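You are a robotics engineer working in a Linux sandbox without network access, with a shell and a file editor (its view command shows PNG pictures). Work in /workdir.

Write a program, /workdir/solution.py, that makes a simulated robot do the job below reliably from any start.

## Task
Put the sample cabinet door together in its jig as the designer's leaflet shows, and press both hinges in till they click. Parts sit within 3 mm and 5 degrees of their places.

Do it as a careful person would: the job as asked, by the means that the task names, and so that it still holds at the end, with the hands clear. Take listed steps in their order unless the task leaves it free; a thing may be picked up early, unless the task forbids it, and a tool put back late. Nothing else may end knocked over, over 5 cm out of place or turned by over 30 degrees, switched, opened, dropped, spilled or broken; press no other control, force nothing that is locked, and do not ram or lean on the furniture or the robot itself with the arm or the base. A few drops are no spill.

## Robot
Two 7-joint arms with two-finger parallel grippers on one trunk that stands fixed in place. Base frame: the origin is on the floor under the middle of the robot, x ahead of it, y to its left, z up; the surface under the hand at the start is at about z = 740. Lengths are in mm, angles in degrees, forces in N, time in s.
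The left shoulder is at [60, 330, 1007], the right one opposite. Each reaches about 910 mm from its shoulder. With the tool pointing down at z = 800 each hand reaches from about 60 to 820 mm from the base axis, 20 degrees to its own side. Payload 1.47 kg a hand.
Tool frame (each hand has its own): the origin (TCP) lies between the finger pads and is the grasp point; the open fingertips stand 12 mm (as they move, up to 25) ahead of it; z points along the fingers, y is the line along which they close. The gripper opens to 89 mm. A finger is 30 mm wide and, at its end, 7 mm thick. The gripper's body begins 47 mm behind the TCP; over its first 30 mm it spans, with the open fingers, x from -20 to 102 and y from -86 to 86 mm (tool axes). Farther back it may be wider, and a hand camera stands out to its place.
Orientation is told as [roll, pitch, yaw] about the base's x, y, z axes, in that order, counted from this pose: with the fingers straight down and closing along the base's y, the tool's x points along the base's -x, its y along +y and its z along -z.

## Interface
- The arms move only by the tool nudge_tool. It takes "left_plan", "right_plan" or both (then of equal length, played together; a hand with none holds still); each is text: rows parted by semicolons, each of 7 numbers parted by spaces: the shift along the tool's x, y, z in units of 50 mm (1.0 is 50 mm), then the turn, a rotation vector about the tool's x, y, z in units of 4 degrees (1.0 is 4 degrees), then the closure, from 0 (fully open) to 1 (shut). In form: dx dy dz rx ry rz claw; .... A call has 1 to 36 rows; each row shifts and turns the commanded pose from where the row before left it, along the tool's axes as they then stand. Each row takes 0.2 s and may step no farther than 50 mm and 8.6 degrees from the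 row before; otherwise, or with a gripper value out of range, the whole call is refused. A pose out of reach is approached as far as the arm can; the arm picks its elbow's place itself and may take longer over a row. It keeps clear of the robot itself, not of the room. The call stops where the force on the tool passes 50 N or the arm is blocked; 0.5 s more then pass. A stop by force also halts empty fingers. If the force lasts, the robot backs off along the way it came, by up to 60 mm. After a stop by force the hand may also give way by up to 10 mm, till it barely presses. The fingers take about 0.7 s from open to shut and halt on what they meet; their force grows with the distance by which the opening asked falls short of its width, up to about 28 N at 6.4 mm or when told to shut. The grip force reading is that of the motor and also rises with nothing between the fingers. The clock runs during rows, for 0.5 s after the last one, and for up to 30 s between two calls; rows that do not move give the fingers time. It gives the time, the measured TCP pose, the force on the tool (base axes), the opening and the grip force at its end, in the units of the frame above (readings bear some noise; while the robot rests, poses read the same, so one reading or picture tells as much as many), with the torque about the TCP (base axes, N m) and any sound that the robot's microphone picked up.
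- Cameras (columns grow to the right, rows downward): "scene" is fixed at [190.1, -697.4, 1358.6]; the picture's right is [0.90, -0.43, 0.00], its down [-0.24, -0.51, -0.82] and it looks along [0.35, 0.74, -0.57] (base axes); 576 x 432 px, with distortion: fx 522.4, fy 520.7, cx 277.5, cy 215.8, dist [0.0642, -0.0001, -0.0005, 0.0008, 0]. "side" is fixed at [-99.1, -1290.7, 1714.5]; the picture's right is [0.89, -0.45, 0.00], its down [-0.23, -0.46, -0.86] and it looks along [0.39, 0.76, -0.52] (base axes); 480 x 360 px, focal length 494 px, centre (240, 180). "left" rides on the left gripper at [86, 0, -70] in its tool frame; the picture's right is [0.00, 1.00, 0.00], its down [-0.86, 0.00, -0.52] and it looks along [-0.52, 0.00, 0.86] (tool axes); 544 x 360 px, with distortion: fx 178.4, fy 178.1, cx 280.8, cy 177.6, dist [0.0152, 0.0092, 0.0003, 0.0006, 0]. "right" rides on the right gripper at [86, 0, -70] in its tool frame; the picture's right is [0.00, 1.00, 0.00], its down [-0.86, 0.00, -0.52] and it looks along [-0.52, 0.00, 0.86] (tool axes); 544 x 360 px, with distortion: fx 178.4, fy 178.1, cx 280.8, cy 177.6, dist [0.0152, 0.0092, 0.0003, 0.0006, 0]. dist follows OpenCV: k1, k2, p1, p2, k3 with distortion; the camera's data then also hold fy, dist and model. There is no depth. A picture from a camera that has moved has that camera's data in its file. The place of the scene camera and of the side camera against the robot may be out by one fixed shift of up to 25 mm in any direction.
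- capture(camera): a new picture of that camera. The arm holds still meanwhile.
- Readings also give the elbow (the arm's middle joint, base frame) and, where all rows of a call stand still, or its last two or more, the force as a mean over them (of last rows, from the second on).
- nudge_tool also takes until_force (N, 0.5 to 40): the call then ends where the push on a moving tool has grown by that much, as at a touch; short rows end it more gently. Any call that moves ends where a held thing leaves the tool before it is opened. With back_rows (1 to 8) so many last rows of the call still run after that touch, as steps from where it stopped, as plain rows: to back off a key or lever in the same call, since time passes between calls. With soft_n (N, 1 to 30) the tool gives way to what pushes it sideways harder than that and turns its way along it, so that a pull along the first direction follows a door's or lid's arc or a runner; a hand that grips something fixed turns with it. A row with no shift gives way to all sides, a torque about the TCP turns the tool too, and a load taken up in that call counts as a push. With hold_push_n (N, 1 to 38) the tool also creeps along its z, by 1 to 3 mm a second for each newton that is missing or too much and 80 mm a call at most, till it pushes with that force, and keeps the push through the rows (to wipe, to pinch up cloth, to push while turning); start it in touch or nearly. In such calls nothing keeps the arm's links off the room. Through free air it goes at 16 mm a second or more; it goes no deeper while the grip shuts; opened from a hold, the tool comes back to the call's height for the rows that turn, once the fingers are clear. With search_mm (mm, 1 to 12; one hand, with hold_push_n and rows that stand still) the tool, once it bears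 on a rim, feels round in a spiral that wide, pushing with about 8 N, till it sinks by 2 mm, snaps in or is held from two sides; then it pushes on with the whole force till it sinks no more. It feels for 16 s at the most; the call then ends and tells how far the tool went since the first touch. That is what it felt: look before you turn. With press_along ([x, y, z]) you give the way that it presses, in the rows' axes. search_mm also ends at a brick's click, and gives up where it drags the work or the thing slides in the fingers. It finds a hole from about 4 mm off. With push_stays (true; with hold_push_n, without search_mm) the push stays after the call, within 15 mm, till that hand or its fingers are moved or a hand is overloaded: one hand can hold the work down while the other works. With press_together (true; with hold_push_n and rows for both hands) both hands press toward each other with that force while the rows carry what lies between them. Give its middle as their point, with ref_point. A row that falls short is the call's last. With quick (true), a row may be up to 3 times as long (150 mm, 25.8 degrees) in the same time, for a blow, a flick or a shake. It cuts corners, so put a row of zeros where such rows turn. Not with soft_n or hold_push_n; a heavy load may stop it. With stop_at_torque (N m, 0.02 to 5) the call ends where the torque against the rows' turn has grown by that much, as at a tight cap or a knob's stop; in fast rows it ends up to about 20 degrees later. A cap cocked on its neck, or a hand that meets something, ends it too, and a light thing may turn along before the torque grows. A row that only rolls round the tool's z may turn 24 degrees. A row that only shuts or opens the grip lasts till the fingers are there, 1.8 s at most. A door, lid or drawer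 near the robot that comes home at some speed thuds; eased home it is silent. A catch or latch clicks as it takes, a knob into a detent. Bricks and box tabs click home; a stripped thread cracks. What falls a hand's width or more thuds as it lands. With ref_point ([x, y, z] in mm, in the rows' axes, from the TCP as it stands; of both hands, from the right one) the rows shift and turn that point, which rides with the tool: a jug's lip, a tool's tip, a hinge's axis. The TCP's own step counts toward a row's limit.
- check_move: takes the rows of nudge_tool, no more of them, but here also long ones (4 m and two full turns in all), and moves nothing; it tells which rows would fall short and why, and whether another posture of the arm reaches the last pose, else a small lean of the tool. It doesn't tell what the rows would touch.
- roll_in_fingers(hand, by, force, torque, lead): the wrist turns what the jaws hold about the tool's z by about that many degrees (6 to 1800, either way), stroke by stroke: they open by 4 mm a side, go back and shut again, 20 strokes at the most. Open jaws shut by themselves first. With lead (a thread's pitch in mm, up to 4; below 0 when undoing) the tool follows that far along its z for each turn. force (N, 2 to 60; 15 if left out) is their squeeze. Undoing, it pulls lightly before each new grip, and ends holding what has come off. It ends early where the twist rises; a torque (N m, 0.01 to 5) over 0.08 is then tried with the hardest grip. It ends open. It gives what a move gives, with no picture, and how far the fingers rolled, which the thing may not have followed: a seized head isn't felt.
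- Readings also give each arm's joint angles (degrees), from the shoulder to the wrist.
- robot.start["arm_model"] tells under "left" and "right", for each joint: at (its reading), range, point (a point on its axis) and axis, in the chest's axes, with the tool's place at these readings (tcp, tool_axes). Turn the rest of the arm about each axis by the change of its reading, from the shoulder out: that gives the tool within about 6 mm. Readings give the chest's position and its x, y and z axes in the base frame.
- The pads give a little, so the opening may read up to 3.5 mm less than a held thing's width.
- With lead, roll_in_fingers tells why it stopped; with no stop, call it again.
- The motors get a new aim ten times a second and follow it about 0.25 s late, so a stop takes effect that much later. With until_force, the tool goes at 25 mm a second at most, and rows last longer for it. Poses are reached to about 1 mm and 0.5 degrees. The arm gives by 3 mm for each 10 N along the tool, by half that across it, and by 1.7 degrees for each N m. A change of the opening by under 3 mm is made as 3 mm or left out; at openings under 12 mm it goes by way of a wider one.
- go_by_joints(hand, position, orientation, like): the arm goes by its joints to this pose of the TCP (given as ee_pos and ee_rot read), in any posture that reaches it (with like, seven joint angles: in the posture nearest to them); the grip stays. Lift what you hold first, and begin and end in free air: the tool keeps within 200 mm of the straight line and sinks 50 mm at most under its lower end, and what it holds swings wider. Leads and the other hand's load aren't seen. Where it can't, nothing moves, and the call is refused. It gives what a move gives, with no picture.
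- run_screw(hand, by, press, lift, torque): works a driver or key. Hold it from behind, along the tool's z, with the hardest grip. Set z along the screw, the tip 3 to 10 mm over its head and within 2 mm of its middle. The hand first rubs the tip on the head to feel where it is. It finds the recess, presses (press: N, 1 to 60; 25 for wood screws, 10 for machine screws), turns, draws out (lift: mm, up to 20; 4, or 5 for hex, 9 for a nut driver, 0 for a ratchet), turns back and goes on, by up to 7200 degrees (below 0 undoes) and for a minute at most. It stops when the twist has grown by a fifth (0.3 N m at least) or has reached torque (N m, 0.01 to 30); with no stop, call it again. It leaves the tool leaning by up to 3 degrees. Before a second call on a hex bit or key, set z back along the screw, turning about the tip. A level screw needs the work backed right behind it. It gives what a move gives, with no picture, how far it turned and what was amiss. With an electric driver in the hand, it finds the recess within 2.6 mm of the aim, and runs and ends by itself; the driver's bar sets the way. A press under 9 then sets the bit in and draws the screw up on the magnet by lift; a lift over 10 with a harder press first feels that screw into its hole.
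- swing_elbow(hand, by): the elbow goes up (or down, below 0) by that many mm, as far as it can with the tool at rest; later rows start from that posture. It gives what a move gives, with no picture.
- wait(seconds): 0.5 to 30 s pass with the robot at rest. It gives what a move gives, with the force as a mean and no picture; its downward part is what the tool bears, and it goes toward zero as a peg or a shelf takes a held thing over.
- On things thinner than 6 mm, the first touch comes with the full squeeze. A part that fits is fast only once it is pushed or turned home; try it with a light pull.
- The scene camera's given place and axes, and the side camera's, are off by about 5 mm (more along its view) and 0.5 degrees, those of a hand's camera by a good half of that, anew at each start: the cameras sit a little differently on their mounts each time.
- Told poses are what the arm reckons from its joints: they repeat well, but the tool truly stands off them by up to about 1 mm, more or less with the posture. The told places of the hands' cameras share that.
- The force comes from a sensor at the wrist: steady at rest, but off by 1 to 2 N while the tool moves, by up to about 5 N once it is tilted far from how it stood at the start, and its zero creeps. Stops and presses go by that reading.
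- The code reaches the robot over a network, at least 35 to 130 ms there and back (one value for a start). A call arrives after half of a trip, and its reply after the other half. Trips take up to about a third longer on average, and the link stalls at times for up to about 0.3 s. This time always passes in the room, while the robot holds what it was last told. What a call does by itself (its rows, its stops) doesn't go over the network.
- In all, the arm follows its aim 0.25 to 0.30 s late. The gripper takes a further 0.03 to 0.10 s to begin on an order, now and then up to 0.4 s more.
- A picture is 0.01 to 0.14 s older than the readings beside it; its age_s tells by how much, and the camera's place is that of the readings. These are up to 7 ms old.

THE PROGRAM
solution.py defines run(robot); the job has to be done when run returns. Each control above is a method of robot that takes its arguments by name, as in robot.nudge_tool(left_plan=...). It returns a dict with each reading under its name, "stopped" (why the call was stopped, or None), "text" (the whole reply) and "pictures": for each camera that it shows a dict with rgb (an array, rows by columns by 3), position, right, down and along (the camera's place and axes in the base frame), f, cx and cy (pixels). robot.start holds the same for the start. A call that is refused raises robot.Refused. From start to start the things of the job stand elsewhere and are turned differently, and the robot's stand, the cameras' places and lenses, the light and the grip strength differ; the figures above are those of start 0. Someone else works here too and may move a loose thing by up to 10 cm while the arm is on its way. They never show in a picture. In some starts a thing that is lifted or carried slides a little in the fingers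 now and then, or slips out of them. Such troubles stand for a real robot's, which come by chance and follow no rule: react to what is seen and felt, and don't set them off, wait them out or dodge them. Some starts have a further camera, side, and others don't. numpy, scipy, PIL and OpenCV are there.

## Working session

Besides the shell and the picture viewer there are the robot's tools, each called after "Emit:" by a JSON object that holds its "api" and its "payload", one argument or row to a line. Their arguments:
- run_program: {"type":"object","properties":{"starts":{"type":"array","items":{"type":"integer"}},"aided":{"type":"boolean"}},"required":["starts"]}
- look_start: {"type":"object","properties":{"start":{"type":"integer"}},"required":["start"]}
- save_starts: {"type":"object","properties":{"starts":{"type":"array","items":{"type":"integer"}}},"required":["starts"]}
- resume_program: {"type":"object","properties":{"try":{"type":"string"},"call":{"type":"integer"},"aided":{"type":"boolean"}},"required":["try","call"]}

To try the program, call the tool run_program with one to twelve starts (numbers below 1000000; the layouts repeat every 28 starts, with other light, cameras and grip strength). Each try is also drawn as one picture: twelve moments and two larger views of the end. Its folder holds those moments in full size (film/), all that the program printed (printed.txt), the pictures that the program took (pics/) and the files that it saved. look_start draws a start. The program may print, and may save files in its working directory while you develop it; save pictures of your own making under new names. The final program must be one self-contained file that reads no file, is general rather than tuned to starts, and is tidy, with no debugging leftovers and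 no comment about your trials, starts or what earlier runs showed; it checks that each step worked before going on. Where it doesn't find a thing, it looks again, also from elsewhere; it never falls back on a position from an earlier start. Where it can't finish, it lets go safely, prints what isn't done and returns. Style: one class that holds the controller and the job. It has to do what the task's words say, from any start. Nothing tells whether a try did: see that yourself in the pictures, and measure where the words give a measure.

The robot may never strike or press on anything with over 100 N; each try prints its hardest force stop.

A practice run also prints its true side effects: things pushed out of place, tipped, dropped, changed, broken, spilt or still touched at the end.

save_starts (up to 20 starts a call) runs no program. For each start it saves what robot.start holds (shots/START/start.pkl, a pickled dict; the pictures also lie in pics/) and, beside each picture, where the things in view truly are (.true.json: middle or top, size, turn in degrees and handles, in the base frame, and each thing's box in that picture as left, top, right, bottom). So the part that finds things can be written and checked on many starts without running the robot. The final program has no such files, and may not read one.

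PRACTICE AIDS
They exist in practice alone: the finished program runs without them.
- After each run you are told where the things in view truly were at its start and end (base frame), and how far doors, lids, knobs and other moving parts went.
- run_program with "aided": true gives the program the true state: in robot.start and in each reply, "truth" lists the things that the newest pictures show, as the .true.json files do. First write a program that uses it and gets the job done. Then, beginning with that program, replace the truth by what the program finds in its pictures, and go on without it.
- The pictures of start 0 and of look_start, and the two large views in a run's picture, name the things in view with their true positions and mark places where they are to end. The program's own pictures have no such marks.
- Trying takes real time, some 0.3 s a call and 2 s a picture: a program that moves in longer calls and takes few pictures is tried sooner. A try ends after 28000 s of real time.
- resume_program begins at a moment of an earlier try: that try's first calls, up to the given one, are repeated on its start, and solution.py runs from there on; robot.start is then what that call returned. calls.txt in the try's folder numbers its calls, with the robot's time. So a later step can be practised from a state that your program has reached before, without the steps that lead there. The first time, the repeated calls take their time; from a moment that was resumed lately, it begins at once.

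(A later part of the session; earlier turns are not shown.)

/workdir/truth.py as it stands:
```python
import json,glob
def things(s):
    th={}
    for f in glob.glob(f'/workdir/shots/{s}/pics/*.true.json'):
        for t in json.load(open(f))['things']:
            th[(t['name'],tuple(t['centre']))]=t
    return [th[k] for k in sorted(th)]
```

```bash
cd /workdir && cat src/n_plan.py src/o_handle.py
```

```text
    # ---- planning

    def reach_costs(self, hand, tools, ways):
        """What it costs the arm to stand at each tool pose and to go the ways from it."""
        arm, obstacles = self.arms[hand], self.obstacles()
        keys = np.c_[tools[:, :3, 3] / 25, tools[:, :3, 1:3].reshape(-1, 6) * 10].round()
        _, chosen, spread = np.unique(keys + 0.0, axis=0, return_index=True, return_inverse=True)
        joints, costs = self.postures(hand, tools[chosen], obstacles)
        for way in ways:
            live = np.flatnonzero(np.isfinite(costs))
            if len(live):
                moved, arrived = solve_joints(arm, way(tools[chosen[live]]), joints[live], 20)
                costs[live] = np.where(arrived, np.maximum(costs[live], self.posture_costs(
                    hand, moved, obstacles)), np.inf)
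        return costs[spread.ravel()], joints[spread.ravel()]

    def pick_options(self, hand, part, frame, grips, skews):
        """The tool poses, opening and costs of the grips on the part, for each skew of the hand.

        A skewed hand is yawed or leans outward; as it closes, the part turns to suit it.
        """
        obstacles, frames, options = self.obstacles(without=part), [frame], []
        if part.shape is HINGE:
            level = levelled(frame, 2)
            level = min(level, level @ turn(Z, 90), key=lambda spun: abs(spun[2, 1]))
            spins = range(0, 180, 30) if abs(frame[2, 2]) > 0.7 else (0, 15, -15)
            spins = range(0, 360, 15) if grips.width == HINGE_LENGTH else spins
            frames = [level @ turn(Z, spin) for spin in spins]
        for start, (yaw, lean) in itertools.product(frames, skews):
            tools, pivots = start @ grips.tools, apply(start, grips.centres)
            pivots[:, 2] = start[2, 3] - np.abs((start @ part.shape.solids[0])[2, :3]).sum()
            outward = unit(np.cross(pivots - self.arms[hand].points[0], Z))
            turns = Rotation.from_rotvec(yaw * Z + lean * outward, degrees=True).as_matrix()
            tools[:, :3, 3] = pivots + np.einsum("nij,nj->ni", turns, tools[:, :3, 3] - pivots)
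            tools[:, :3, :3] = turns @ tools[:, :3, :3]
            opening = min(FULL_OPENING, grips.width / np.cos(np.radians(yaw)) + FINGER_PLAY
                          + 40 * np.tan(np.radians(abs(yaw) + lean)))
            costs = (yaw / 15) ** 2 + (lean / 3) ** 2 + (tools[:, 2, 1] / 0.5) ** 2
            costs[tools[:, 2, 2] > 0.2] = np.inf
            live = np.flatnonzero(np.isfinite(costs))
            costs[live] += room_costs(tools[live], opening, -APPROACH * tools[live, :3, 2], obstacles)
            live = np.flatnonzero(np.isfinite(costs))
            costs[live] += room_costs(tools[live], grips.width, LIFT * Z, obstacles) / 2
            live = np.flatnonzero(np.isfinite(costs))
            lifted = (tools[live] @ inverse(grips.tools[live]))[:, None] @ shrunk(part.shape.solids, 3)
            costs[live] += np.where(box_gaps(lifted, LIFT * Z, obstacles, 1.0).min(1) > 0, 0, 10)
            options.append(SimpleNamespace(tools=tools, costs=costs, opening=opening))
        return options

    def place_options(self, part, goals, grips, wanted):
        """For each goal, the tool poses that bring the part there in the wanted grips, and costs."""
        obstacles, options = self.obstacles(without=part), []
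        loose = np.concatenate([NO_BOXES] + [other.pose @ other.shape.solids for other in self.loose(part)])
        for goal in goals:
            tools = goal.frame @ grips.tools
            free = box_gaps(goal.home @ part.shape.solids, (goal.depth + goal.short) * Z, loose).min() > 0
            costs = np.where(wanted & free & (tools[:, 2, 2] < 0.3), goal.cost, np.inf)
            live = np.flatnonzero(np.isfinite(costs))
            costs[live] += room_costs(tools[live], grips.width + FINGER_PLAY, (goal.depth + HOVER) * Z,
                                      obstacles)
            if goal.seat is not None:
                sight = unit(apply(tools, CAMERA_MOUNT[:3, 3]) + (goal.depth + 5) * Z
                             - apply(self.jig, goal.seat.mouth))
                costs += ((0.6 - sight[:, 2]).clip(0) / 0.15) ** 2
            options.append(SimpleNamespace(tools=tools, costs=costs, goal=goal))
        return options

    def add_reach(self, hand, options, wanted, ways, before=None):
        """Each wanted grip's best option once the arm's reach is counted: cost, index, posture."""
        costs = np.where(wanted, [option.costs for option in options], np.inf)
        joints, live = np.zeros(costs.shape + (7,)), np.isfinite(costs)
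        if live.any():
            tools = np.array([option.tools for option in options])[live]
            extra, joints[live] = self.reach_costs(hand, tools, ways)
            costs[live] += extra
        if before is not None:
            costs += np.abs(joints - before).max(-1) / 200
        best, each = costs.argmin(0), np.arange(costs.shape[1])
        return costs[best, each], best, joints[best, each]

    def plans(self, hand, part, frame, goals, skews):
        """The best way, for each kind of grip, to take the part from the frame to one of the goals."""
        rise = max(goal.depth for goal in goals) + HOVER
        for grips in GRIPS[part.shape.name]:
            picks = self.pick_options(hand, part, frame, grips, skews)
            wanted = np.isfinite([pick.costs for pick in picks]).any(0)
            places = self.place_options(part, goals, grips, wanted)
            wanted &= np.isfinite([place.costs for place in places]).any(0)
            pick_costs, pick, pick_joints = self.add_reach(hand, picks, wanted, (
                lambda tools: tools @ shift(z=-APPROACH), lambda tools: shift(z=LIFT) @ tools))
            place_costs, place, place_joints = self.add_reach(hand, places, np.isfinite(pick_costs), (
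                lambda tools: shift(z=rise) @ tools,), pick_joints)
            costs = grips.costs + pick_costs + place_costs
            best = costs.argmin()
            if np.isfinite(costs[best]):
                yield SimpleNamespace(
                    hand=hand, part=part, cost=costs[best], width=grips.width,
                    grip=inverse(grips.tools[best]), opening=picks[pick[best]].opening,
                    grasp=picks[pick[best]].tools[best], pick_joints=pick_joints[best],
                    goal=places[place[best]].goal, place_joints=place_joints[best],
                    detail=(grips.costs[best], pick_costs[best], place_costs[best]))

    def hands_for(self, point):
        return sorted(HANDS, key=lambda hand: np.linalg.norm(point - self.arms[hand].points[0]))

    def direct_plan(self, part, goals):
        """The cheapest way to a goal in one grip; harder ways are tried only while it is dear."""
        found = []
        for skews, hand in itertools.product(SKEWS if goals else (), self.hands_for(part.pose[:3, 3])):
            found += self.plans(hand, part, part.pose, goals, skews)
            if found and cheapest(found).cost < min(goal.cost for goal in goals) + 6:
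                break
        return cheapest(found)

    def resting_places(self, hand, part):
        """For each heading, a free and handy place where the part could lie on the board."""
        shape, shoulder = part.shape, self.arms[hand].points[0]
        flat = np.eye(4) if shape is STILE else turn(Y, 90)
        extent = np.abs((flat @ shape.solids)[:, :3]).sum(2).max(0)
        spots = np.array([shift(x, y, extent[2]) for x in range(-160, 181, 15) for y in range(-380, 381, 15)])
        obstacles = np.concatenate([self.fixtures(), self.leaflet, self.part_solids(without=part),
                                    [self.jig @ box(50, 215, (0, DOOR_TOP))]])
        for yaw in range(0, 360, 30):
            frames = self.jig @ spots @ turn(Z, yaw)
            corners = apply(frames, list(itertools.product(*zip(extent * 0.7, extent * -0.7))))
            on_board = np.abs(apply(inverse(self.jig @ BOARD), corners.reshape(-1, 3))[:, :2]) < 1
            room = box_gaps(frames @ box(*extent), LIFT * Z, obstacles, 45.0)
            reach = np.linalg.norm(frames[:, :2, 3] - shoulder[:2], axis=1)
            costs = ((45 - room) / 15) ** 2 + ((reach - 500) / 100) ** 2
            costs[(room < 10) | ~on_board.reshape(len(frames), -1).all(1)] = np.inf
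            if np.isfinite(costs.min()):
                yield frames[costs.argmin()] @ flat

    def staging_plan(self, part, goals, then):
        """A move to a place from which the part gets to a goal, as things will then stand."""
        for hand in self.hands_for(part.pose[:3, 3]):
            stops = []
            for frame in self.resting_places(hand, part):
                onward = cheapest(then.plans(hand, part, frame, goals, SKEWS[0]))
                if onward is not None and onward.cost < DEAR - 1:
                    stops += [make_goal(frame @ same, cost=onward.cost + 3) for same in part.shape.symmetries]
            plan = self.direct_plan(part, stops)
            if plan is not None:
                return plan
        return None

    def plan(self, part, goals):
        """The next move of the part: to a goal, or else to a place from which it can get there."""
        direct = self.direct_plan(part, goals)
        if not goals or (direct is not None and direct.cost < DEAR):
            return direct
        return cheapest([direct, self.staging_plan(part, goals, self)])

    def clearing_plan(self, part, goals):
        """A move that takes away a loose part that lies near this one or near its goals."""
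        cramped = np.concatenate([frame @ part.shape.solids for frame in [part.pose] + [goal.home for goal in goals]])
        gaps = [(box_gaps(cramped, LIFT * Z, other.pose @ other.shape.solids, 40.0).min(), other)
                for other in self.loose(part)]
        for gap, other in sorted(gaps, key=lambda pair: pair[0]):
            if gap < 30:
                places = self.resting_places(self.hands_for(other.pose[:3, 3])[0], other)
                plan = self.direct_plan(other, [make_goal(frame @ same) for frame in places
                                                for same in other.shape.symmetries])
                if plan is not None:
                    return plan
        return None

    def foreseen(self, part):
        """The seat that the part would get last, and a copy of the assembler as things then stand."""
        last = [seat for seat in SEATS if seat.kind == self.reading_of(part)[0]
                and (seat.shape is not RAIL or any(seat is empty for empty in self.empty_seats()))][-1]
        then = copy.copy(self)
        then.parts = [other for other in self.loose() if other is part or LAST_STEP[other.shape.name] > last.step] + [
            SimpleNamespace(shape=seat.shape, pose=self.jig @ seat.frame, seat=seat, hand=None)
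            for seat in SEATS if seat.step <= last.step and seat is not last]
        return last, then

    # ---- keeping track of the parts

    def screens(self, without=None):
        return np.concatenate([self.jig @ ROOM[:2], self.fixtures(), shift(x=10) @ self.leaflet,
                               self.part_solids(without)])

    def loose(self, without=None):
        return [part for part in self.parts if not (part.seat or part.hand or part is without)]

    def look_from(self, points, direction, hands=None, in_the_way=NO_BOXES, nearest=140):
        """A close picture that shows the points from about that direction, or None."""
        middle, screens = np.mean(points, 0), np.concatenate([self.screens(), in_the_way])
        sights = unit(unit(direction) + 0.45 * self.random.uniform(-1, 1, (24, 3)))
        eyes = middle + sights * nearest * self.random.uniform(1, 1.65, (24, 1))
        eyes = [eye for eye in eyes if eye[2] > middle[2] + 30
                and hidden(eye, points, screens, -0.5).mean() < 0.35]
        for hand in hands or self.hands_for(middle) if eyes else ():
            outward = unit(np.cross(middle - self.arms[hand].points[0], Z))
            turns = [turn(outward, lean) @ turn(Z, yaw) @ pose(rotation=TOOL_DOWN) @ pose(-CAMERA_MOUNT[:3, 3])
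                     for lean in (0, 20, 40) for yaw in range(0, 360, 30)]
            tools = np.array([pose(eye) @ lean for eye in eyes for lean in turns])
            local = apply(inverse(tools), points)
            flat = apply(inverse(CAMERA_MOUNT), local.reshape(-1, 3))
            shown = ((np.abs(flat[:, :2]) < flat[:, 2:] * (1.2, 0.85)).all(1)
                     & ~hidden(CAMERA_MOUNT[:3, 3], local.reshape(-1, 3), gripper_boxes(FULL_OPENING)[:-2], 2))
            tools = tools[shown.reshape(len(tools), -1).all(1)]
            tools = tools[box_gaps(tools[:, None] @ gripper_boxes(FULL_OPENING), 0, self.obstacles(), 16.0).min(1) > 15]
            if len(tools):
                offsets = apply(tools, CAMERA_MOUNT[:3, 3]) - middle
                self.take_turn(hand)
                self.set_opening(hand, FULL_OPENING)
                if self.reach_any(hand, tools, np.linalg.norm(offsets, axis=1) / 30
                                  + 5 * np.linalg.norm(unit(offsets) - unit(direction), axis=1)) is not None:
                    return self.snap(hand)
        return None

    def take_turn(self, hand):
        """Clears the other arm away before this one works, and this hand before it opens."""
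        if not self.held[other_hand(hand)]:
            if self.working == other_hand(hand):
                self.park(self.working)
            self.working = hand
        self.withdraw(hand)

    def refit(self, part, views, slack, reaches=(4, 3, 2, 2)):
        """The part's pose as the views show it, and how well they bear it out."""
        views, screens = views_for(part.shape, views), self.screens(without=part)
        frame = fit_pose(views, part.shape, part.pose, screens, slack, reaches)
        score = support(views, part.shape, frame, screens, 1.5)[0]
        return lying_flat(frame, self.jig) if part.shape is HINGE else frame, score

    def fit_grip(self, part, views, slides, slack):
        """The held part's likeliest pose from each of the slides in the fingers, and its support."""
        shape, screens, tool = part.shape, self.screens(), self.tool(part.hand)
        raw = views[-1]
        views, closing = views_for(shape, views), np.abs(part.grip[1, :3])
        slack = (0.4 + np.multiply(slack[0], 1 - closing), 0.3 + slack[1] * closing)
        fits = [fit_pose(views, shape, tool @ shift(x, 0, z) @ turn(Y, angle) @ part.grip, screens, slack,
                         (8, 5, 3, 2)) for x, z, angle in slides]
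        scores = [support(views, shape, fit, screens)[0] + 0.05 * (not any(slide))
                  for fit, slide in zip(fits, slides)]
        frame = fits[np.argmax(scores)]
        self.note("grip%d" % len(views), max(scores), twist_between(tool @ part.grip, frame) * (1, 1, 1, 57, 57, 57), self.truth(part, frame), view=raw, part=part, frame=frame)
        return frame, max(scores)

    def check_grip(self, part, view, doubtful=False):
        """Measures how the part sits in the fingers; tells if the pictures show it there.

        The hand's own camera sees a slat edge on and can only tell where it ends. If the part
        seems to have slid, the other hand's camera looks at it from the side.
        """
        shape, believed = part.shape, self.held_pose(part)
        edge_on = shape is SLAT and abs(part.grip[1, 0]) > 0.7
        if edge_on:
            paint = usual(body_colour([view], shape, believed, NO_BOXES))
            painted = SimpleNamespace(**{**vars(view), "paint": paint if paint.any() else None})
            frame, score = self.fit_grip(part, [painted], SLIDES[:1], ((0, 4, 0), 0))
        else:
            frame, score = self.fit_grip(part, [view], SLIDES[:7], (5, 6))
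        corners = box_edges(shape.solids[0]).reshape(-1, 3)

        def moved():
            return np.linalg.norm(apply(frame, corners) - apply(believed, corners), axis=1).max()

        if doubtful or score < 0.3 or moved() > 3.5:
            beside = self.look_at_load(part)
            if beside is not None:
                frame, score = self.fit_grip(part, [view, beside], SLIDES, (6, 8))
            doubtful = moved() > 2
        if not doubtful and (edge_on or shape is HINGE):
            frame = believed
        if score < 0.3:
            return False
        part.pose, part.grip = frame, inverse(view.tool) @ frame
        self.study(part, [view])
        view.gripper = np.concatenate([view.gripper, frame @ shape.solids])
        return True

    def look_at_load(self, part):
        """A picture of the held part from the side, taken by the other hand, or None."""
        tool, watcher = self.tool(part.hand), other_hand(part.hand)
        gripper = tool @ gripper_boxes(self.opening(part.hand))
        points = apply(self.held_pose(part) @ part.shape.solids[0], list(itertools.product((-1, 1), repeat=3)))
        toward = unit((self.arms[watcher].points[0] - tool[:3, 3]) * (1, 1, 0))
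        side = tool[:3, 1] * np.sign(tool[:3, 1] @ toward)
        view = self.look_from(points, side + 0.5 * toward + 0.6 * Z, [watcher], gripper, 180)
        if view is not None:
            view.gripper = np.concatenate([view.gripper, gripper])
            self.park(watcher)
        return view

    def sight(self, seat, views):
        """The jig's pose that lays the seat's mouth on the pictures; None if it is not there."""
        built = [inverse(self.jig) @ part.pose @ part.shape.screens for part in self.parts if part.seat]
        loose = [part.pose @ part.shape.solids for part in self.loose()]
        guide = SimpleNamespace(outline=seat.guide.outline, screens=np.concatenate([JIG.solids, *built]))
        screens = np.concatenate([NO_BOXES, *loose])
        jig = fit_pose(views, guide, self.jig, screens, ((1.5, 1.5, 0.5), (0.05, 0.05, 0.2)), (4, 3, 2, 2))
        score, count = support(views, guide, jig, screens)
        self.note("sight", score, count, apply(jig, seat.mouth) - apply(self.jig, seat.mouth), np.degrees(twist_between(self.jig, jig)[5]), view=views[-1], shapes=[(guide, jig)])
        if count < 12:
            return self.jig
        return jig if score > 0.35 else None

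    def shows(self, part, views):
        return self.refit(part, views, (1, 0.7), (3, 2))[1] > 0.4

    def look_in_seat(self, seat, views):
        """The pose of a part that sits in the seat or is on its way in, or None."""
        shape, screens = seat.shape, self.screens()
        views = views_for(shape, nearest_views(views, apply(self.jig, seat.mouth), 6))
        frames = [shift(z=height) @ self.jig @ seat.frame for height in np.arange(0, seat.depth + 2, 3)]
        frame = max(frames, key=lambda guess: support(views, shape, guess, screens, 2.0)[0])
        frame = fit_pose(views, shape, frame, screens, (2, 2), (3, 2, 2))
        self.note("in seat", seat.name, likelihood(views, shape, frame, screens))
        return frame if likelihood(views, shape, frame, screens) > SURE else None
```

```bash
cd /workdir && cat src/p_job.py src/q_hands.py src/r_job.py
```

```text
    def take_stock(self, views):
        """Finds all the parts in the views; what was learnt of those that have not moved is kept."""
        known, self.views = self.parts, views
        gone = [part.seat.step for part in known if part.seat and part.shape.name in (RAIL.name, STILE.name)
                and not self.shows(part, views)]
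        self.parts = [part for part in known if part.seat and part.seat.step < min(gone, default=99)]
        for seat in self.open_seats() if known else ():
            self.add_part(seat.shape, self.look_in_seat(seat, views), known)
        for shape in (STILE, SLAT, RAIL, HINGE):
            expected = [part.pose for part in known if part.shape is shape]
            for frame in find_parts(views, shape, self.missing(shape), self.jig, self.screens(),
                                    expected or self.jig @ RACK_PLACES[:6 * (shape is SLAT)]):
                self.add_part(shape, frame, known)
        for part in self.parts:
            self.study(part, views)
        self.note("stock", [(part.shape.name, part.pose[:3, 3].round(), part.signs) for part in self.parts if not part.seat])

    def add_part(self, shape, frame, known):
        if frame is not None:
            signs = [part.signs for part in known if part.shape is shape
                     and np.all(np.less(apart(part.pose, frame), (5, 10)))]
            self.parts.append(SimpleNamespace(
                shape=shape, pose=lying_flat(frame, self.jig) if shape is HINGE else frame,
                views=nearest_views(self.views, frame[:3, 3], 3), signs=sum(signs[:1], np.zeros(2)),
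                hand=None, grip=None, seat=None, pressed=False, handy=False))

    def missing(self, shape):
        return sum(seat.shape is shape for seat in SEATS) - sum(part.shape is shape for part in self.parts)

    def empty_seats(self):
        filled = {part.seat.name for part in self.parts if part.seat}
        return [seat for seat in SEATS if seat.name not in filled]

    def open_seats(self):
        """The empty seats of the first step that is not finished."""
        empty = self.empty_seats()
        return [seat for seat in empty if seat.step == empty[0].step]

    def study(self, part, views):
        """Adds up what the views tell of the part's colour, its grooves or its screw."""
        screens = self.screens(without=part)
        if part.shape is SLAT:
            teal = usual(warmth(body_colour(views, SLAT, part.pose, screens))) < TEAL
            part.signs += (-1, 1)[int(teal)]
        elif part.shape is not STILE:
            signs = groove_signs if part.shape is RAIL else screw_signs
            part.signs += sum(signs(view, part.pose, screens) for view in views)

    def reading_of(self, part):
        """The part's kind, the turn that sets its frame the right way round, and how sure that is."""
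        if part.shape is SLAT:
            return "teal" if part.signs[0] > 0 else "cream", np.eye(4), np.inf
        if part.shape is STILE:
            return "stile", np.eye(4), np.inf
        if part.shape is HINGE:
            return "hinge", turn(Y, 180 * (part.signs[0] > part.signs[1])), 0.6 * np.ptp(part.signs)
        rails = [part] + [other for other in self.loose(part) if other.shape is RAIL]
        wanted = [seat.kind for seat in self.empty_seats() if seat.shape is RAIL]
        signs = [rail.signs for rail in rails] + [np.zeros(2)] * (len(wanted) - len(rails))
        grooves = np.array([(1, 1), (-1, 1), (1, -1)]) / 2
        scores = np.full(3, -np.inf)
        for kinds in itertools.product(range(3), repeat=len(signs)):
            if kinds.count(0) == wanted.count("middle"):
                scores[kinds[0]] = max(scores[kinds[0]], (grooves[list(kinds)] * signs).sum())
        best = scores.argmax()
        return "end" if best else "middle", turn(Z, 180 * (best == 2)), np.ptp(np.sort(scores)[1:])

    def examine(self, part):
        """Looks at a rail's sides or a hinge's ends till it is clear which is which."""
        for index in np.tile(np.argsort(np.abs(part.signs)), 2):
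            if self.reading_of(part)[2] > CERTAIN:
                break
            side = 2 * index - 1
            if part.shape is RAIL:
                points, normal = [(x, side * 23, z) for x in (-5, 5) for z in (-30, 0, 30)], side * Y
            else:
                points, normal = [(x, y, side * 17) for x in (-3, 3) for y in (-3, 3)], side * Z
            view = self.look_from(apply(part.pose, points), part.pose[:3, :3] @ normal + 0.8 * Z)
            if view is not None:
                frame, score = self.refit(part, part.views + [view], (1.5, 2))
                if score > LIKELY:
                    part.pose, part.views = frame, part.views + [view]
                    self.study(part, [view])
                self.note("examine", side, score, part.signs, view=view, part=part, frame=frame)

    # ---- handling

    def holding(self, plan):
        return plan.width - 5 < self.opening(plan.hand) < plan.width + 2.5

    def held_pose(self, part):
        return self.tool(part.hand) @ part.grip

    def go_near(self, hand, target, joints):
        """Travels to the target in the posture that is nearest to these joints."""
        joints, arrived = solve_joints(self.arms[hand], target[None], joints[None])
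        return arrived[0] and self.travel(hand, joints[0])

    def carry(self, part, frame, step=10.0, **options):
        """Moves the held part straight to this pose; tells if the call stopped."""
        return self.slide(part.hand, frame @ inverse(part.grip), step, **options)

    def pick(self, plan):
        """Takes hold of the part and lifts it; tells if that worked."""
        hand, part, grasp, views = plan.hand, plan.part, plan.grasp, []
        self.take_turn(hand)
        self.set_opening(hand, plan.opening)
        if not self.go_near(hand, grasp @ shift(z=-APPROACH), plan.pick_joints):
            return False
        for back in (APPROACH / 2, 0):
            views.append(self.snap(hand))
            frame, score = self.refit(part, views, (2, 2.5))
            yaw = np.degrees(part.pose[:3, :3] @ twist_between(part.pose, frame)[3:])[2]
            self.note("pick", back, score, frame[:3, 3] - part.pose[:3, 3], yaw, view=views[-1], part=part, frame=frame)
            grasp = pose(frame[:3, 3]) @ turn(Z, yaw) @ pose(-part.pose[:3, 3]) @ plan.grasp
            if score < 0.45 or self.slide(hand, grasp @ shift(z=-back), 4, until_force=6):
                return False
        self.set_opening(hand, 0)
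        if not self.holding(plan):
            self.set_opening(hand, plan.opening)
            return False
        part.hand, part.grip, self.held[hand] = hand, plan.grip, part
        plan.grasp = self.aim(hand)
        return not self.slide(hand, shift(z=LIFT) @ plan.grasp, 5, until_force=12) and self.holding(plan)

    def line_up(self, plan):
        """Brings the part over its goal and gives the goal as the camera sees it there, or None."""
        hand, part, goal = plan.hand, plan.part, plan.goal
        frame, views = goal.frame, []
        if not self.go_near(hand, shift(z=goal.depth + HOVER) @ frame @ inverse(part.grip), plan.place_joints):
            return None
        for height in (HOVER / 3, 4):
            views.append(self.snap(hand))
            if not self.check_grip(part, views[-1]):
                return None
            if goal.seat is not None:
                jig = self.sight(goal.seat, views)
                if jig is None:
                    return None
                frame = jig @ inverse(self.jig) @ goal.frame
            gaps = box_gaps(frame @ inverse(part.grip) @ gripper_boxes(plan.width),
                            (goal.depth + height) * Z, self.obstacles())
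            if gaps.min() < 0.5 or self.carry(part, shift(z=goal.depth + height) @ frame, 4, until_force=6):
                return None
        return frame

    def feel_down(self, plan, frame):
        """Lowers the part by feel and gives the height by which it stays short of the frame.

        The hand gives way to side forces; where the part lands on a ledge, it tries beside that.
        """
        hand, part, goal = plan.hand, plan.part, plan.goal
        mouth = goal.depth - (0 if goal.seat is None else goal.seat.lead)
        firm = 3.0 if part.shape is SLAT else 7.0
        rest, dodges = self.force(hand), list(DODGES[part.shape.name] if goal.seat is not None else ())
        give, dodge, height, left, stalls = np.zeros(3), np.eye(4), mouth - 2, np.inf, 0
        for _ in range(70):
            stopped = self.carry(part, pose(give + height * Z) @ frame @ dodge, 2, until_force=firm + 7)
            if not self.holding(plan):
                return np.inf
            push, left = self.force(hand) - rest, (self.held_pose(part) - frame)[2, 3]
            self.note("feel", height, left, push, give[:2], stopped)
            if left < (3 if push[2] > 2.5 or stopped else 0.5 if goal.short else -3):
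                break
            side = push * (1, 1, 0) * (np.abs(push) > 0.7)
            give = (give + (0.35 * side).clip(-0.8, 0.8)).clip(-4, 4)
            if push[2] < firm and not stopped:
                height = max(height - 25, 8) if 10.5 < height < mouth - 6 else height - 2.3
                stalls = 0
            elif side.any() and stalls < 2:
                stalls += 1
            elif dodges:
                self.slide(hand, shift(z=2.5) @ self.tool(hand), 2)
                self.check_grip(part, self.snap(hand), left > mouth + 2 or len(dodges) == 3)
                x, y, yaw = dodges.pop(0)
                height, dodge = (self.held_pose(part) - frame)[2, 3], shift(x, y) @ turn(Z, yaw)
                self.carry(part, pose(give + height * Z) @ frame @ dodge, 1, until_force=firm + 7)
                height, stalls = left - 2, 0
            else:
                break
        return left

    def let_go(self, plan):
        hand, part = plan.hand, plan.part
        part.pose = self.held_pose(part)
        self.set_opening(hand, plan.width + FINGER_PLAY)
        part.hand = self.held[hand] = None
        self.withdraw(hand)

    def put_back(self, plan):
        """Returns a part that is still in the fingers to where it was taken from, and lets go."""
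        hand, part = plan.hand, plan.part
        if self.holding(plan):
            self.withdraw(hand)
            if self.go_near(hand, shift(z=LIFT) @ plan.grasp, plan.pick_joints):
                self.slide(hand, shift(z=-5) @ plan.grasp, 2, until_force=3)
            elif self.holding(plan):
                self.slide(hand, shift(z=-300) @ self.aim(hand), 8, until_force=3)
        self.let_go(plan)

    def press(self, part, goal, force):
        """Pushes the part home with the shut fingers; gives how far above its place it stays."""
        rise = (part.pose - goal.home)[2, 3] + 14
        top = np.r_[part.pose[:2, 3], np.abs((goal.home @ part.shape.solids)[:, 2]).sum(1).max()]
        obstacles, tip = self.obstacles(without=part), fingertip(0)
        for hand in self.hands_for(top):
            outward = unit(np.cross(top - self.arms[hand].points[0], Z))
            choices = np.array(list(itertools.product((0, 5, 10), range(0, 360, 30))))
            tools = np.array([pose(top) @ turn(outward, lean) @ turn(Z, yaw) @ pose(rotation=TOOL_DOWN)
                              @ shift(z=-tip) for lean, yaw in choices])
            costs = (room_costs(tools, 0, (rise + HOVER) * Z, obstacles) + choices[:, 0] / 2
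                     + self.reach_costs(hand, tools, (lambda low: shift(z=rise + HOVER) @ low,))[0])
            if np.isfinite(costs).any():
                self.take_turn(hand)
                self.set_opening(hand, 0)
                index = self.reach_any(hand, shift(z=rise + HOVER) @ tools, costs)
                if index is not None:
                    break
        else:
            return None
        self.slide(hand, shift(z=rise - 8) @ tools[index], 4, until_force=3)
        rest, height, self.clicked = self.force(hand), rise - 8, False
        for _ in range(60):
            push, left = (self.force(hand) - rest)[2], (self.tool(hand) - tools[index])[2, 3]
            self.note("press", height, left, self.force(hand) - rest)
            if push > force or left < -4 or self.clicked:
                break
            height -= 3
            if self.slide(hand, shift(z=height) @ tools[index], 1.5):
                break
        self.slide(hand, shift(z=rise + HOVER) @ tools[index], 5)
        return left

    # ---- the job

    def goals_for(self, part, seats):
        """Every way round in which the part could be let go in one of the seats."""
        kind, right_way, _ = self.reading_of(part)
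        turns = [np.eye(4), turn(Z, 180)] if kind == "middle" else [np.eye(4)]
        shorts = SHORTS.get(part.shape.name, ((0, 0),))
        return [make_goal(self.jig @ seat.frame @ about @ same @ right_way, cost, seat, short)
                for seat in seats if seat.kind == kind
                for about in turns for same in part.shape.symmetries for short, cost in shorts
                if short < seat.depth - seat.lead - 6]

    def started_in(self, part, goals):
        """The goal whose seat the part already stands in, the right way round, or None."""
        for goal in goals:
            offset, angle = part.pose[:3, 3] - goal.home[:3, 3], apart(goal.home, part.pose)[1]
            if (np.hypot(*offset[:2]) < 5 and -4 < offset[2] < goal.seat.depth - goal.seat.lead
                    and angle < (25 if part.shape is HINGE else 8)):
                return goal
        return None

    def move(self, plan):
        """Carries out the plan; tells if the part was let go at its goal."""
        part, goal = plan.part, plan.goal
        reading, left = self.reading_of(part)[:2], np.inf
        if self.pick(plan):
            frame = self.line_up(plan)
            kind, right_way, _ = self.reading_of(part)
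            if frame is not None and kind == reading[0] and np.allclose(right_way, reading[1]):
                left = self.feel_down(plan, frame)
        self.note("left", left)
        if left > (goal.depth - goal.seat.lead - 3 if goal.seat else 8):
            if part.hand:
                self.put_back(plan)
            return False
        self.let_go(plan)
        part.pressed, view = False, self.snap(plan.hand)
        if goal.seat is None:
            part.views = [view]
            part.pose, score = self.refit(part, [view], (2, 3))
            self.note("staged", score, view=view, part=part, frame=part.pose)
            return score > 0.4
        if left < 3 and not goal.short:
            part.pose, part.seat = goal.home, goal.seat
            self.note("seated", self.refit(part, [view], (1, 0.7), (3, 2))[1], view=view, part=part, frame=part.pose)
            return self.shows(part, [view])
        return True

    def push_home(self, part, goal):
        left = self.press(part, goal, PUSHES[part.shape.name])
        self.note("pressed", left)
        part.pressed = True
        if left is None or abs(left) > 2.5 or (part.shape is HINGE and not self.clicked):
            return False
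        part.pose, part.seat = goal.home, goal.seat
        return True

    def early_plan(self, seats):
        """A move of a part that is within reach now but would hardly be so later, or None."""
        for part in self.loose():
            if part.handy:
                continue
            seat, then = self.foreseen(part)
            later = then.direct_plan(part, self.goals_for(part, [seat]))
            if later is None or later.cost > DEAR:
                self.examine(part)
                seat, then = self.foreseen(part)
                later = then.plan(part, self.goals_for(part, [seat]))
                now = (self.plan(part, self.goals_for(part, seats))
                       or self.staging_plan(part, self.goals_for(part, [seat]), then))
                self.note("early", part.shape.name, later and later.cost, now and now.cost)
                if now is not None and (later is None or now.cost < later.cost - 3):
                    return now
            part.handy = later is not None
        return None

    def next_plan(self, seats):
        """The easiest move toward filling the seats, or else one that makes room for that."""
        parts = [part for part in self.loose() if self.goals_for(part, seats)]
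        plans = [self.direct_plan(part, self.goals_for(part, seats)) for part in parts]
        for index in np.argsort([plan.cost if plan else np.inf for plan in plans]):
            self.examine(parts[index])
            plan = self.plan(parts[index], self.goals_for(parts[index], seats))
            if plan is not None:
                return plan
        return cheapest(self.clearing_plan(part, self.goals_for(part, seats)) for part in parts)

    def advance(self, seats):
        """One move toward filling the seats; tells if it went as planned."""
        for part in self.loose():
            goal = self.started_in(part, self.goals_for(part, seats))
            if goal and not part.pressed:
                return self.push_home(part, goal)
        plan = self.early_plan(seats) or self.next_plan(seats)
        self.note("plan", *([plan.hand, plan.part.shape.name, plan.goal.seat and plan.goal.seat.name, plan.cost, np.array(plan.detail), plan.goal.short, plan.width, inverse(plan.grip)[:3, 2:].T.ravel(), plan.part.signs] if plan else []))
        return plan is not None and self.move(plan)

    def look_again(self):
        """Looks the whole board over, and then the table round it if a part is still missing."""
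        top = max([STILE_HEIGHT] + [seat.mouth[2] + seat.lead for seat in self.open_seats()])
        unseen = np.array([box(30, 215, (0, top + 55)), UNSEEN[1]])
        views = self.survey(SURVEY, unseen)
        fits = [fit_pose(views, JIG, guess, NO_BOXES, ((10, 10, 0.5), (0.05, 0.05, 2)))
                for guess in (self.jig, find_board(views))]
        scores = [support(views, JIG, fit, NO_BOXES)[0] for fit in fits]
        jig = fits[int(scores[1] > scores[0] + 0.1)]
        for part in self.parts:
            part.pose = jig @ inverse(self.jig) @ part.pose
        self.note("jig moved", twist_between(self.jig, jig), np.array(scores))
        self.jig = jig
        self.take_stock(views)
        if len(self.parts) < len(SEATS):
            self.take_stock(views + self.survey(SEARCH, unseen))

    def build(self):
        """Fills the seats in the leaflet's order, for as long as there is hope."""
        setbacks = 0
        for _ in range(MOST_MOVES):
            seats = self.open_seats()
            if not seats or setbacks == MOST_SETBACKS:
                break
            self.mark()
            if not self.advance(seats):
                setbacks += 1
                self.note("SETBACK", say=True)
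                self.look_again()
            elif len(self.parts) < len(SEATS) and any(seat.step > seats[0].step for seat in self.open_seats()):
                self.look_again()

    def run(self):
        self.take_stock(self.find_jig())
        self.build()
        self.park(self.working)
        undone = [seat.name for seat in self.empty_seats()]
        print("Not in place: " + ", ".join(undone) if undone else "The door is assembled.")


def run(robot):
    DoorAssembler(robot).run()
```

```bash
cd /workdir && cat dev/log.py dv.py ed.py t6.py; ls runs | tail -30
```

```text
import pickle, time as _time, os as _os
class Tap:
    """dev: logs every call"""
    def __init__(s, robot):
        s.r=robot; s.start=robot.start; s.Refused=robot.Refused; s.n=0; s.f=open('trace.txt','w'); s.t0=_time.time(); s.true=None
    def __getattr__(s,name):
        def call(**kw):
            try: r=getattr(s.r,name)(**kw)
            except s.Refused as x:
                print(f'-- refused {name} {x}',file=s.f,flush=True); raise
            s.n+=1
            if name=='capture': s.true=r.get('truth')
            h=kw.get('hand') or kw.get('camera') or ('left' if 'left_plan' in kw else 'right')
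            o={k:v for k,v in kw.items() if not k.endswith('_plan') and k not in('hand','camera','position','orientation','like')}
            if name=='capture': print(f'#{s.n} capture {h}',file=s.f,flush=True)
            else:
                extra=[l for l in r['text'].split('\n') if not l.startswith(('t:','left_','right_','chest','left joints','right joints','stops so far'))]
                print(f"#{s.n} t{r['t']:.0f}/{_time.time()-s.t0:.0f} {name[:5]} {h} {o or ''} p{r[h+'_ee_pos']} F{r[h+'_wrist_force']} M{r[h+'_moment']} o{r[h+'_opening']}",
                      *( [np.round(r[h+'_joint angles']).astype(int), 'dq %.0f'%np.abs(np.array(kw['like'])-r[h+'_joint angles']).max()] if 'like' in kw else []),*[e[:230] for e in extra],file=s.f,flush=True)
            return r
        return call
def slim(v):
    d=dict(vars(v)); d['image']=np.clip(v.image,0,255).round().astype(np.uint8); return d
np.set_printoptions(suppress=True,precision=2,linewidth=170,legacy='1.25')

def _canvas(v,s=2):
    return cv2.resize(np.clip(v.image[...,::-1]*1.1,0,255).astype(np.uint8),None,fx=s,fy=s,interpolation=cv2.INTER_CUBIC)
def _note(self,*a,view=None,part=None,frame=None,shapes=(),say=False):
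    t=' '.join(('%.2f'%x if isinstance(x,(float,np.floating)) else str(x)) for x in a)
    print('   >',t,file=self.robot.f,flush=True)
    if say: print(t)
    if view is not None:
        im=_canvas(view)
        for sh,T in list(shapes)+([(part.shape,frame)] if part is not None else []):
            p,_=sh.outline(apply(inverse(T),view.camera[:3,3])); p=apply(T,p)
            for q in (project(view,p[visible(view,p,np.concatenate([self.screens(part),T@sh.screens]))])+.5)*2-.5:
                cv2.circle(im,(int(round(q[0])),int(round(q[1]))),1,(0,0,255),-1)
        cv2.putText(im,t[:70],(5,20),0,.6,(0,255,255),2); cv2.imwrite('n%03d_%s.jpg'%(self.robot.n,a[0]),im)
        pickle.dump((slim(view),None if part is None else (part.shape.name,frame),self.screens(part)),open('n%03d_%s.pkl'%(self.robot.n,a[0]),'wb'))
DoorAssembler.note=_note
_SH={s.name:s for s in (RAIL,SLAT,STILE,HINGE)}
_IM={}
def _imfile(o):
    if id(o) not in _IM:
        f=_os.path.abspath('im%03d.npy'%len(_IM)); np.save(f,np.clip(o,0,255).round().astype(np.uint8)); _IM[id(o)]=(f,o)
    return _IM[id(o)][0]
class _P(pickle.Pickler):
    def persistent_id(s,o):
        if isinstance(o,np.ndarray) and o.shape[1:]==(544,3): return ('img',cv2.imencode('.png',np.clip(o,0,255).round().astype(np.uint8))[1].tobytes()) if 0 else ('imf',_imfile(o))
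        for k,v in _SH.items():
            if o is v: return ('shape',k)
        for i,v in enumerate(SEATS):
            if o is v: return ('seat',i)
class _U(pickle.Unpickler):
    def persistent_load(s,p): return np.load(p[1]).astype(np.float32) if p[0]=='imf' else _SH[p[1]] if p[0]=='shape' else SEATS[p[1]]
def checkpoint(A,tag='',extra=None):
    d={k:v for k,v in vars(A).items() if k not in('robot','reading','views')}
    if getattr(A.robot,'vid',None) is not A.views:
        A.robot.vid=A.views; A.robot.vfile=_os.path.abspath('views%03d.pkl'%A.robot.n)
        pickle.dump([slim(v) for v in A.views],open(A.robot.vfile,'wb'))
    d['views']=A.robot.vfile
    with open('ck%03d.pkl'%A.robot.n,'wb') as f: _P(f).dump((d,extra,{k:v for k,v in A.reading.items() if k not in('pictures','truth')}))
    print('== checkpoint',A.robot.n,tag,file=A.robot.f,flush=True)
def restore(robot,path):
    d,extra,reading=_U(open(path,'rb')).load()
    A=DoorAssembler.__new__(DoorAssembler); vars(A).update(d)
    if robot is None: robot=SimpleNamespace(start=reading,Refused=KeyError)
    A.robot=Tap(robot); A.reading=robot.start; A.robot.n=int(path[-7:-4])
    A.views=[SimpleNamespace(**{'paint':None,**v,'image':v['image'].astype(np.float32)}) for v in pickle.load(open(A.views,'rb'))]
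    A.robot.vid=A.views; A.robot.vfile=d['views']
    return A,extra
def _truth(self,part,frame):
    T=[t for t in (self.robot.true or []) if part.shape.name in t['name'].replace('hinge stile','stile' if part.shape is HINGE else 'hinge stile')]
    if not T: return ''
    t=min(T,key=lambda t:np.linalg.norm(t['centre']-frame[:3,3])); ext=np.abs((frame@part.shape.solids)[:,2,:3]).sum(1)+(frame@part.shape.solids)[:,2,3]
    return 'T%s tilt %s/%.0f'%(np.round(t['centre']-frame[:3,3],1),t.get('tilt'),np.degrees(np.arccos(min(1,abs(frame[2,2])))))
DoorAssembler.truth=_truth
DoorAssembler.mark=lambda self: checkpoint(self,[q.name for q in self.open_seats()])
def run(robot):
    DoorAssembler(Tap(robot)).run()
# dev helpers: exec'd after src
import glob,pickle,json,time
_src=''.join(open(f).read() for f in sorted(glob.glob('/workdir/src/*.py'))); _src+=open('/workdir/dev/log.py').read(); open('/workdir/v/all.py','w').write(_src); exec(compile(_src,'/workdir/v/all.py','exec'))
from truth import things
from mont import mont
np.set_printoptions(suppress=True,precision=2,linewidth=170,legacy='1.25')
def loadviews(p):
    V=[]
    for d in pickle.load(open(p,'rb')):
        v=SimpleNamespace(**{'paint':None,**d}); v.image=v.image.astype(np.float32); V.append(v)
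    return V
def canvas(v,s=2):
    im=cv2.resize(np.clip(v.image[...,::-1]*1.15,0,255).astype(np.uint8),None,fx=s,fy=s,interpolation=cv2.INTER_CUBIC)
    return im
def dots(im,v,pts,s=2,col=(0,0,255),r=0):
    for p in project(v,pts):
        q=(p+.5)*s-.5
        if 0<=q[0]<im.shape[1]-1 and 0<=q[1]<im.shape[0]-1:
            if r: cv2.circle(im,(int(round(q[0])),int(round(q[1]))),r,col,-1)
            else: im[int(round(q[1])),int(round(q[0]))]=col
def drawshape(im,v,shape,T,s=2,col=(0,0,255),solids=NO_BOXES,r=1):
    p,_=shape.outline(apply(inverse(T),v.camera[:3,3])); p=apply(T,p)
    dots(im,v,p[visible(v,p,np.concatenate([solids,T@shape.screens]))],s,col,r)
def drawboxes(im,v,boxes,s=2,col=(0,0,255),sp=1.5):
    p,_=edge_samples(np.concatenate([box_edges(b) for b in boxes]),sp)
    dots(im,v,p[visible(v,p,np.array(boxes))],s,col)
def crop(im,v,pt,half,s):
    c=((project(v,np.array([pt],float))[0]+.5)*s).astype(int)
    pad=cv2.copyMakeBorder(im,2000,2000,2000,2000,0)
    c=np.clip(c,-1500,3000)
    return pad[c[1]+2000-half:c[1]+2000+half,c[0]+2000-half:c[0]+2000+half]
def tile(ims,out='/workdir/v/a.png',cols=3): mont(ims,out,cols,1,1)
def fitbox(V,J,b,solids=NO_BOXES,reaches=(6,4,3,2,2),top=True,free=(0,1,2,3,5)):
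    b=np.array(b,float)
    def samp(b):
        B=box(b[0:2],b[2:4],b[4:6]); E=box_edges(B,top)
        return B,E
    for reach in reaches:
        B,E=samp(b); cnt=[max(1,round(np.linalg.norm(e[1]-e[0])/2.5)) for e in E]
        def pts(b):
            E=samp(b)[1]
            return apply(J,np.concatenate([e[0]+((np.arange(c)+1.5)/(c+2))[:,None]*(e[1]-e[0]) for e,c in zip(E,cnt)]))
        T=np.concatenate([np.tile(unit(e[1]-e[0]),(c,1)) for e,c in zip(E,cnt)])@J[:3,:3].T
        P=pts(b); D=np.stack([(pts(b+0.01*np.eye(6)[k])-P)/0.01 for k in free],-1)
        rows=[]
        for v in V:
            m=visible(v,P,np.concatenate([solids,[J@B]]))
            if m.sum()<3: continue
            sl,o,w=edge_matches(v,P[m],T[m],reach)
            rows.append((np.einsum('ni,nik->nk',sl,D[m]),o,w))
        A,o,w=map(np.concatenate,zip(*rows))
        b[list(free)]+=robust_step(A,o,w,reach/2,np.zeros(len(free)),np.full(len(free),10.))
    return b
class Fake:
    class Refused(Exception): pass
    def __init__(s,n): s.start=pickle.load(open(f'/workdir/shots/{n}/start.pkl','rb'))
def truejig(s):
    K=[t for t in things(s%28) if t['name']=='knob stile'][0]['centre']; return shift(K[0]+15,K[1],749)
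import os
def dataset(s):
    c=f'/workdir/v/cache{s}.pkl'
    V=loadviews(sorted(glob.glob(f'/workdir/runs/0[01][089]_start{s}/views.pkl'))[-1])
    if not os.path.exists(c):
        for v in V: v.camera=v.tool@CAMERA_MOUNT
        pickle.dump(calibrate(V,JIG,truejig(s),NO_BOXES),open(c,'wb'))
    J,C=pickle.load(open(c,'rb'))
    for v in V: v.camera=v.tool@C[v.hand]
    return V,J,C
def truepose(t):
    return pose(t['centre'])@turn(Z,t['yaw'])
def zoomview(v,pt,half,s):
    """a view cropped round a point and enlarged; draw on it with s=1"""
    c=project(v,np.array([pt],float))[0]
    M=np.array([[s,0,half-s*c[0]],[0,s,half-s*c[1]]])
    w=SimpleNamespace(**vars(v)); w.image=cv2.warpAffine(v.image,M,(2*half,2*half),flags=cv2.INTER_CUBIC)
    w.focal=v.focal*s; w.centre=(v.centre-c)*s+half
    return w,canvas(w,1)
def balanced(s):
    R=sorted(glob.glob(f'/workdir/runs/0[01][09]_start{s}/cal.pkl'))
    if R:
        J,C,_,_=pickle.load(open(R[-1],'rb')); return loadviews(R[-1].replace('cal.pkl','views.pkl')),J,C
    V,J,C=dataset(s)
    for h in HANDS:
        W=[v for v in V if v.hand==h]
        white=usual(colour_samples(W,apply(J,[(x,y,45) for x in (-8,8) for y in range(-190,191,10)]),J@JIG.solids))
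        for v in W: v.image=v.image*(200/white).astype(np.float32)
    return V,J,C
def loadnote(p):
    d,pf,scr=pickle.load(open(p,'rb')); v=SimpleNamespace(**{'paint':None,**d}); v.image=v.image.astype(np.float32)
    return v,pf and _SH[pf[0]],pf and pf[1],scr
def sub(f,a,b,n=1):
    s=open(f).read(); assert a in s,(f,a); open(f,'w').write(s.replace(a,b,n))
def between(f,a,b,new):
    s=open(f).read(); i=s.index(a); j=s.index(b,i) if b else len(s); open(f,'w').write(s[:i]+new+s[j:])
# offline run of the planner over whole layouts
from t3 import *
def sim(s,seed=0):
    A=setup(s); V,J,C=balanced(s); rng=np.random.default_rng(s+seed); log=[]
    for p in A.parts:
        p.handy=False; A.study(p,V)
        if p.shape is HINGE and seed: p.signs=p.signs[::-1]
    A.examine=lambda p:None; A.mark=lambda:None
    def note(*a,**k):
        if a[0]=='early': log.append('(%s %s>%s)'%(a[1][:5],*['-' if x is None else round(x) for x in a[2:]]))
    A.note=note
    def move(pl):
        p=pl.part; p.pose=pl.goal.home; p.seat=pl.goal.seat
        tp=np.degrees(np.arccos(min(1,-pl.grasp[2,2])))
        if pl.cost>6 or not p.seat: log.append('%s%s%s%.0f w%.0f(%.0f)'%(p.shape.name[:5]+'S'*(p.shape is STILE),'*'*int(pl.opening>pl.width+12.1),'~'*(p.seat is None),pl.cost,pl.width,tp))
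        return True
    A.move=move; t0=time.time()
    for i in range(25):
        q=A.open_seats()
        if not q: break
        if not A.advance(q): log.append('STUCK '+q[0].name); break
    print(s,len(A.parts),*log,'%.0fs'%(time.time()-t0),flush=True)
if __name__=='__main__':
    for s in sys.argv[2:]: sim(int(s),int(sys.argv[1]))
009_start18
009_start19
010_start20
010_start21
010_start22
010_start23
010_start24
010_start25
010_start26
010_start27
011_start0
012_start0
013_start0
014_start0
015_start0
016_start0
017_start0
018_start0
019_start0
020_start0
020_start1
020_start4
020_start5
021_start0
022_start12
022_start19
022_start21
022_start22
022_start3
022_start4
```

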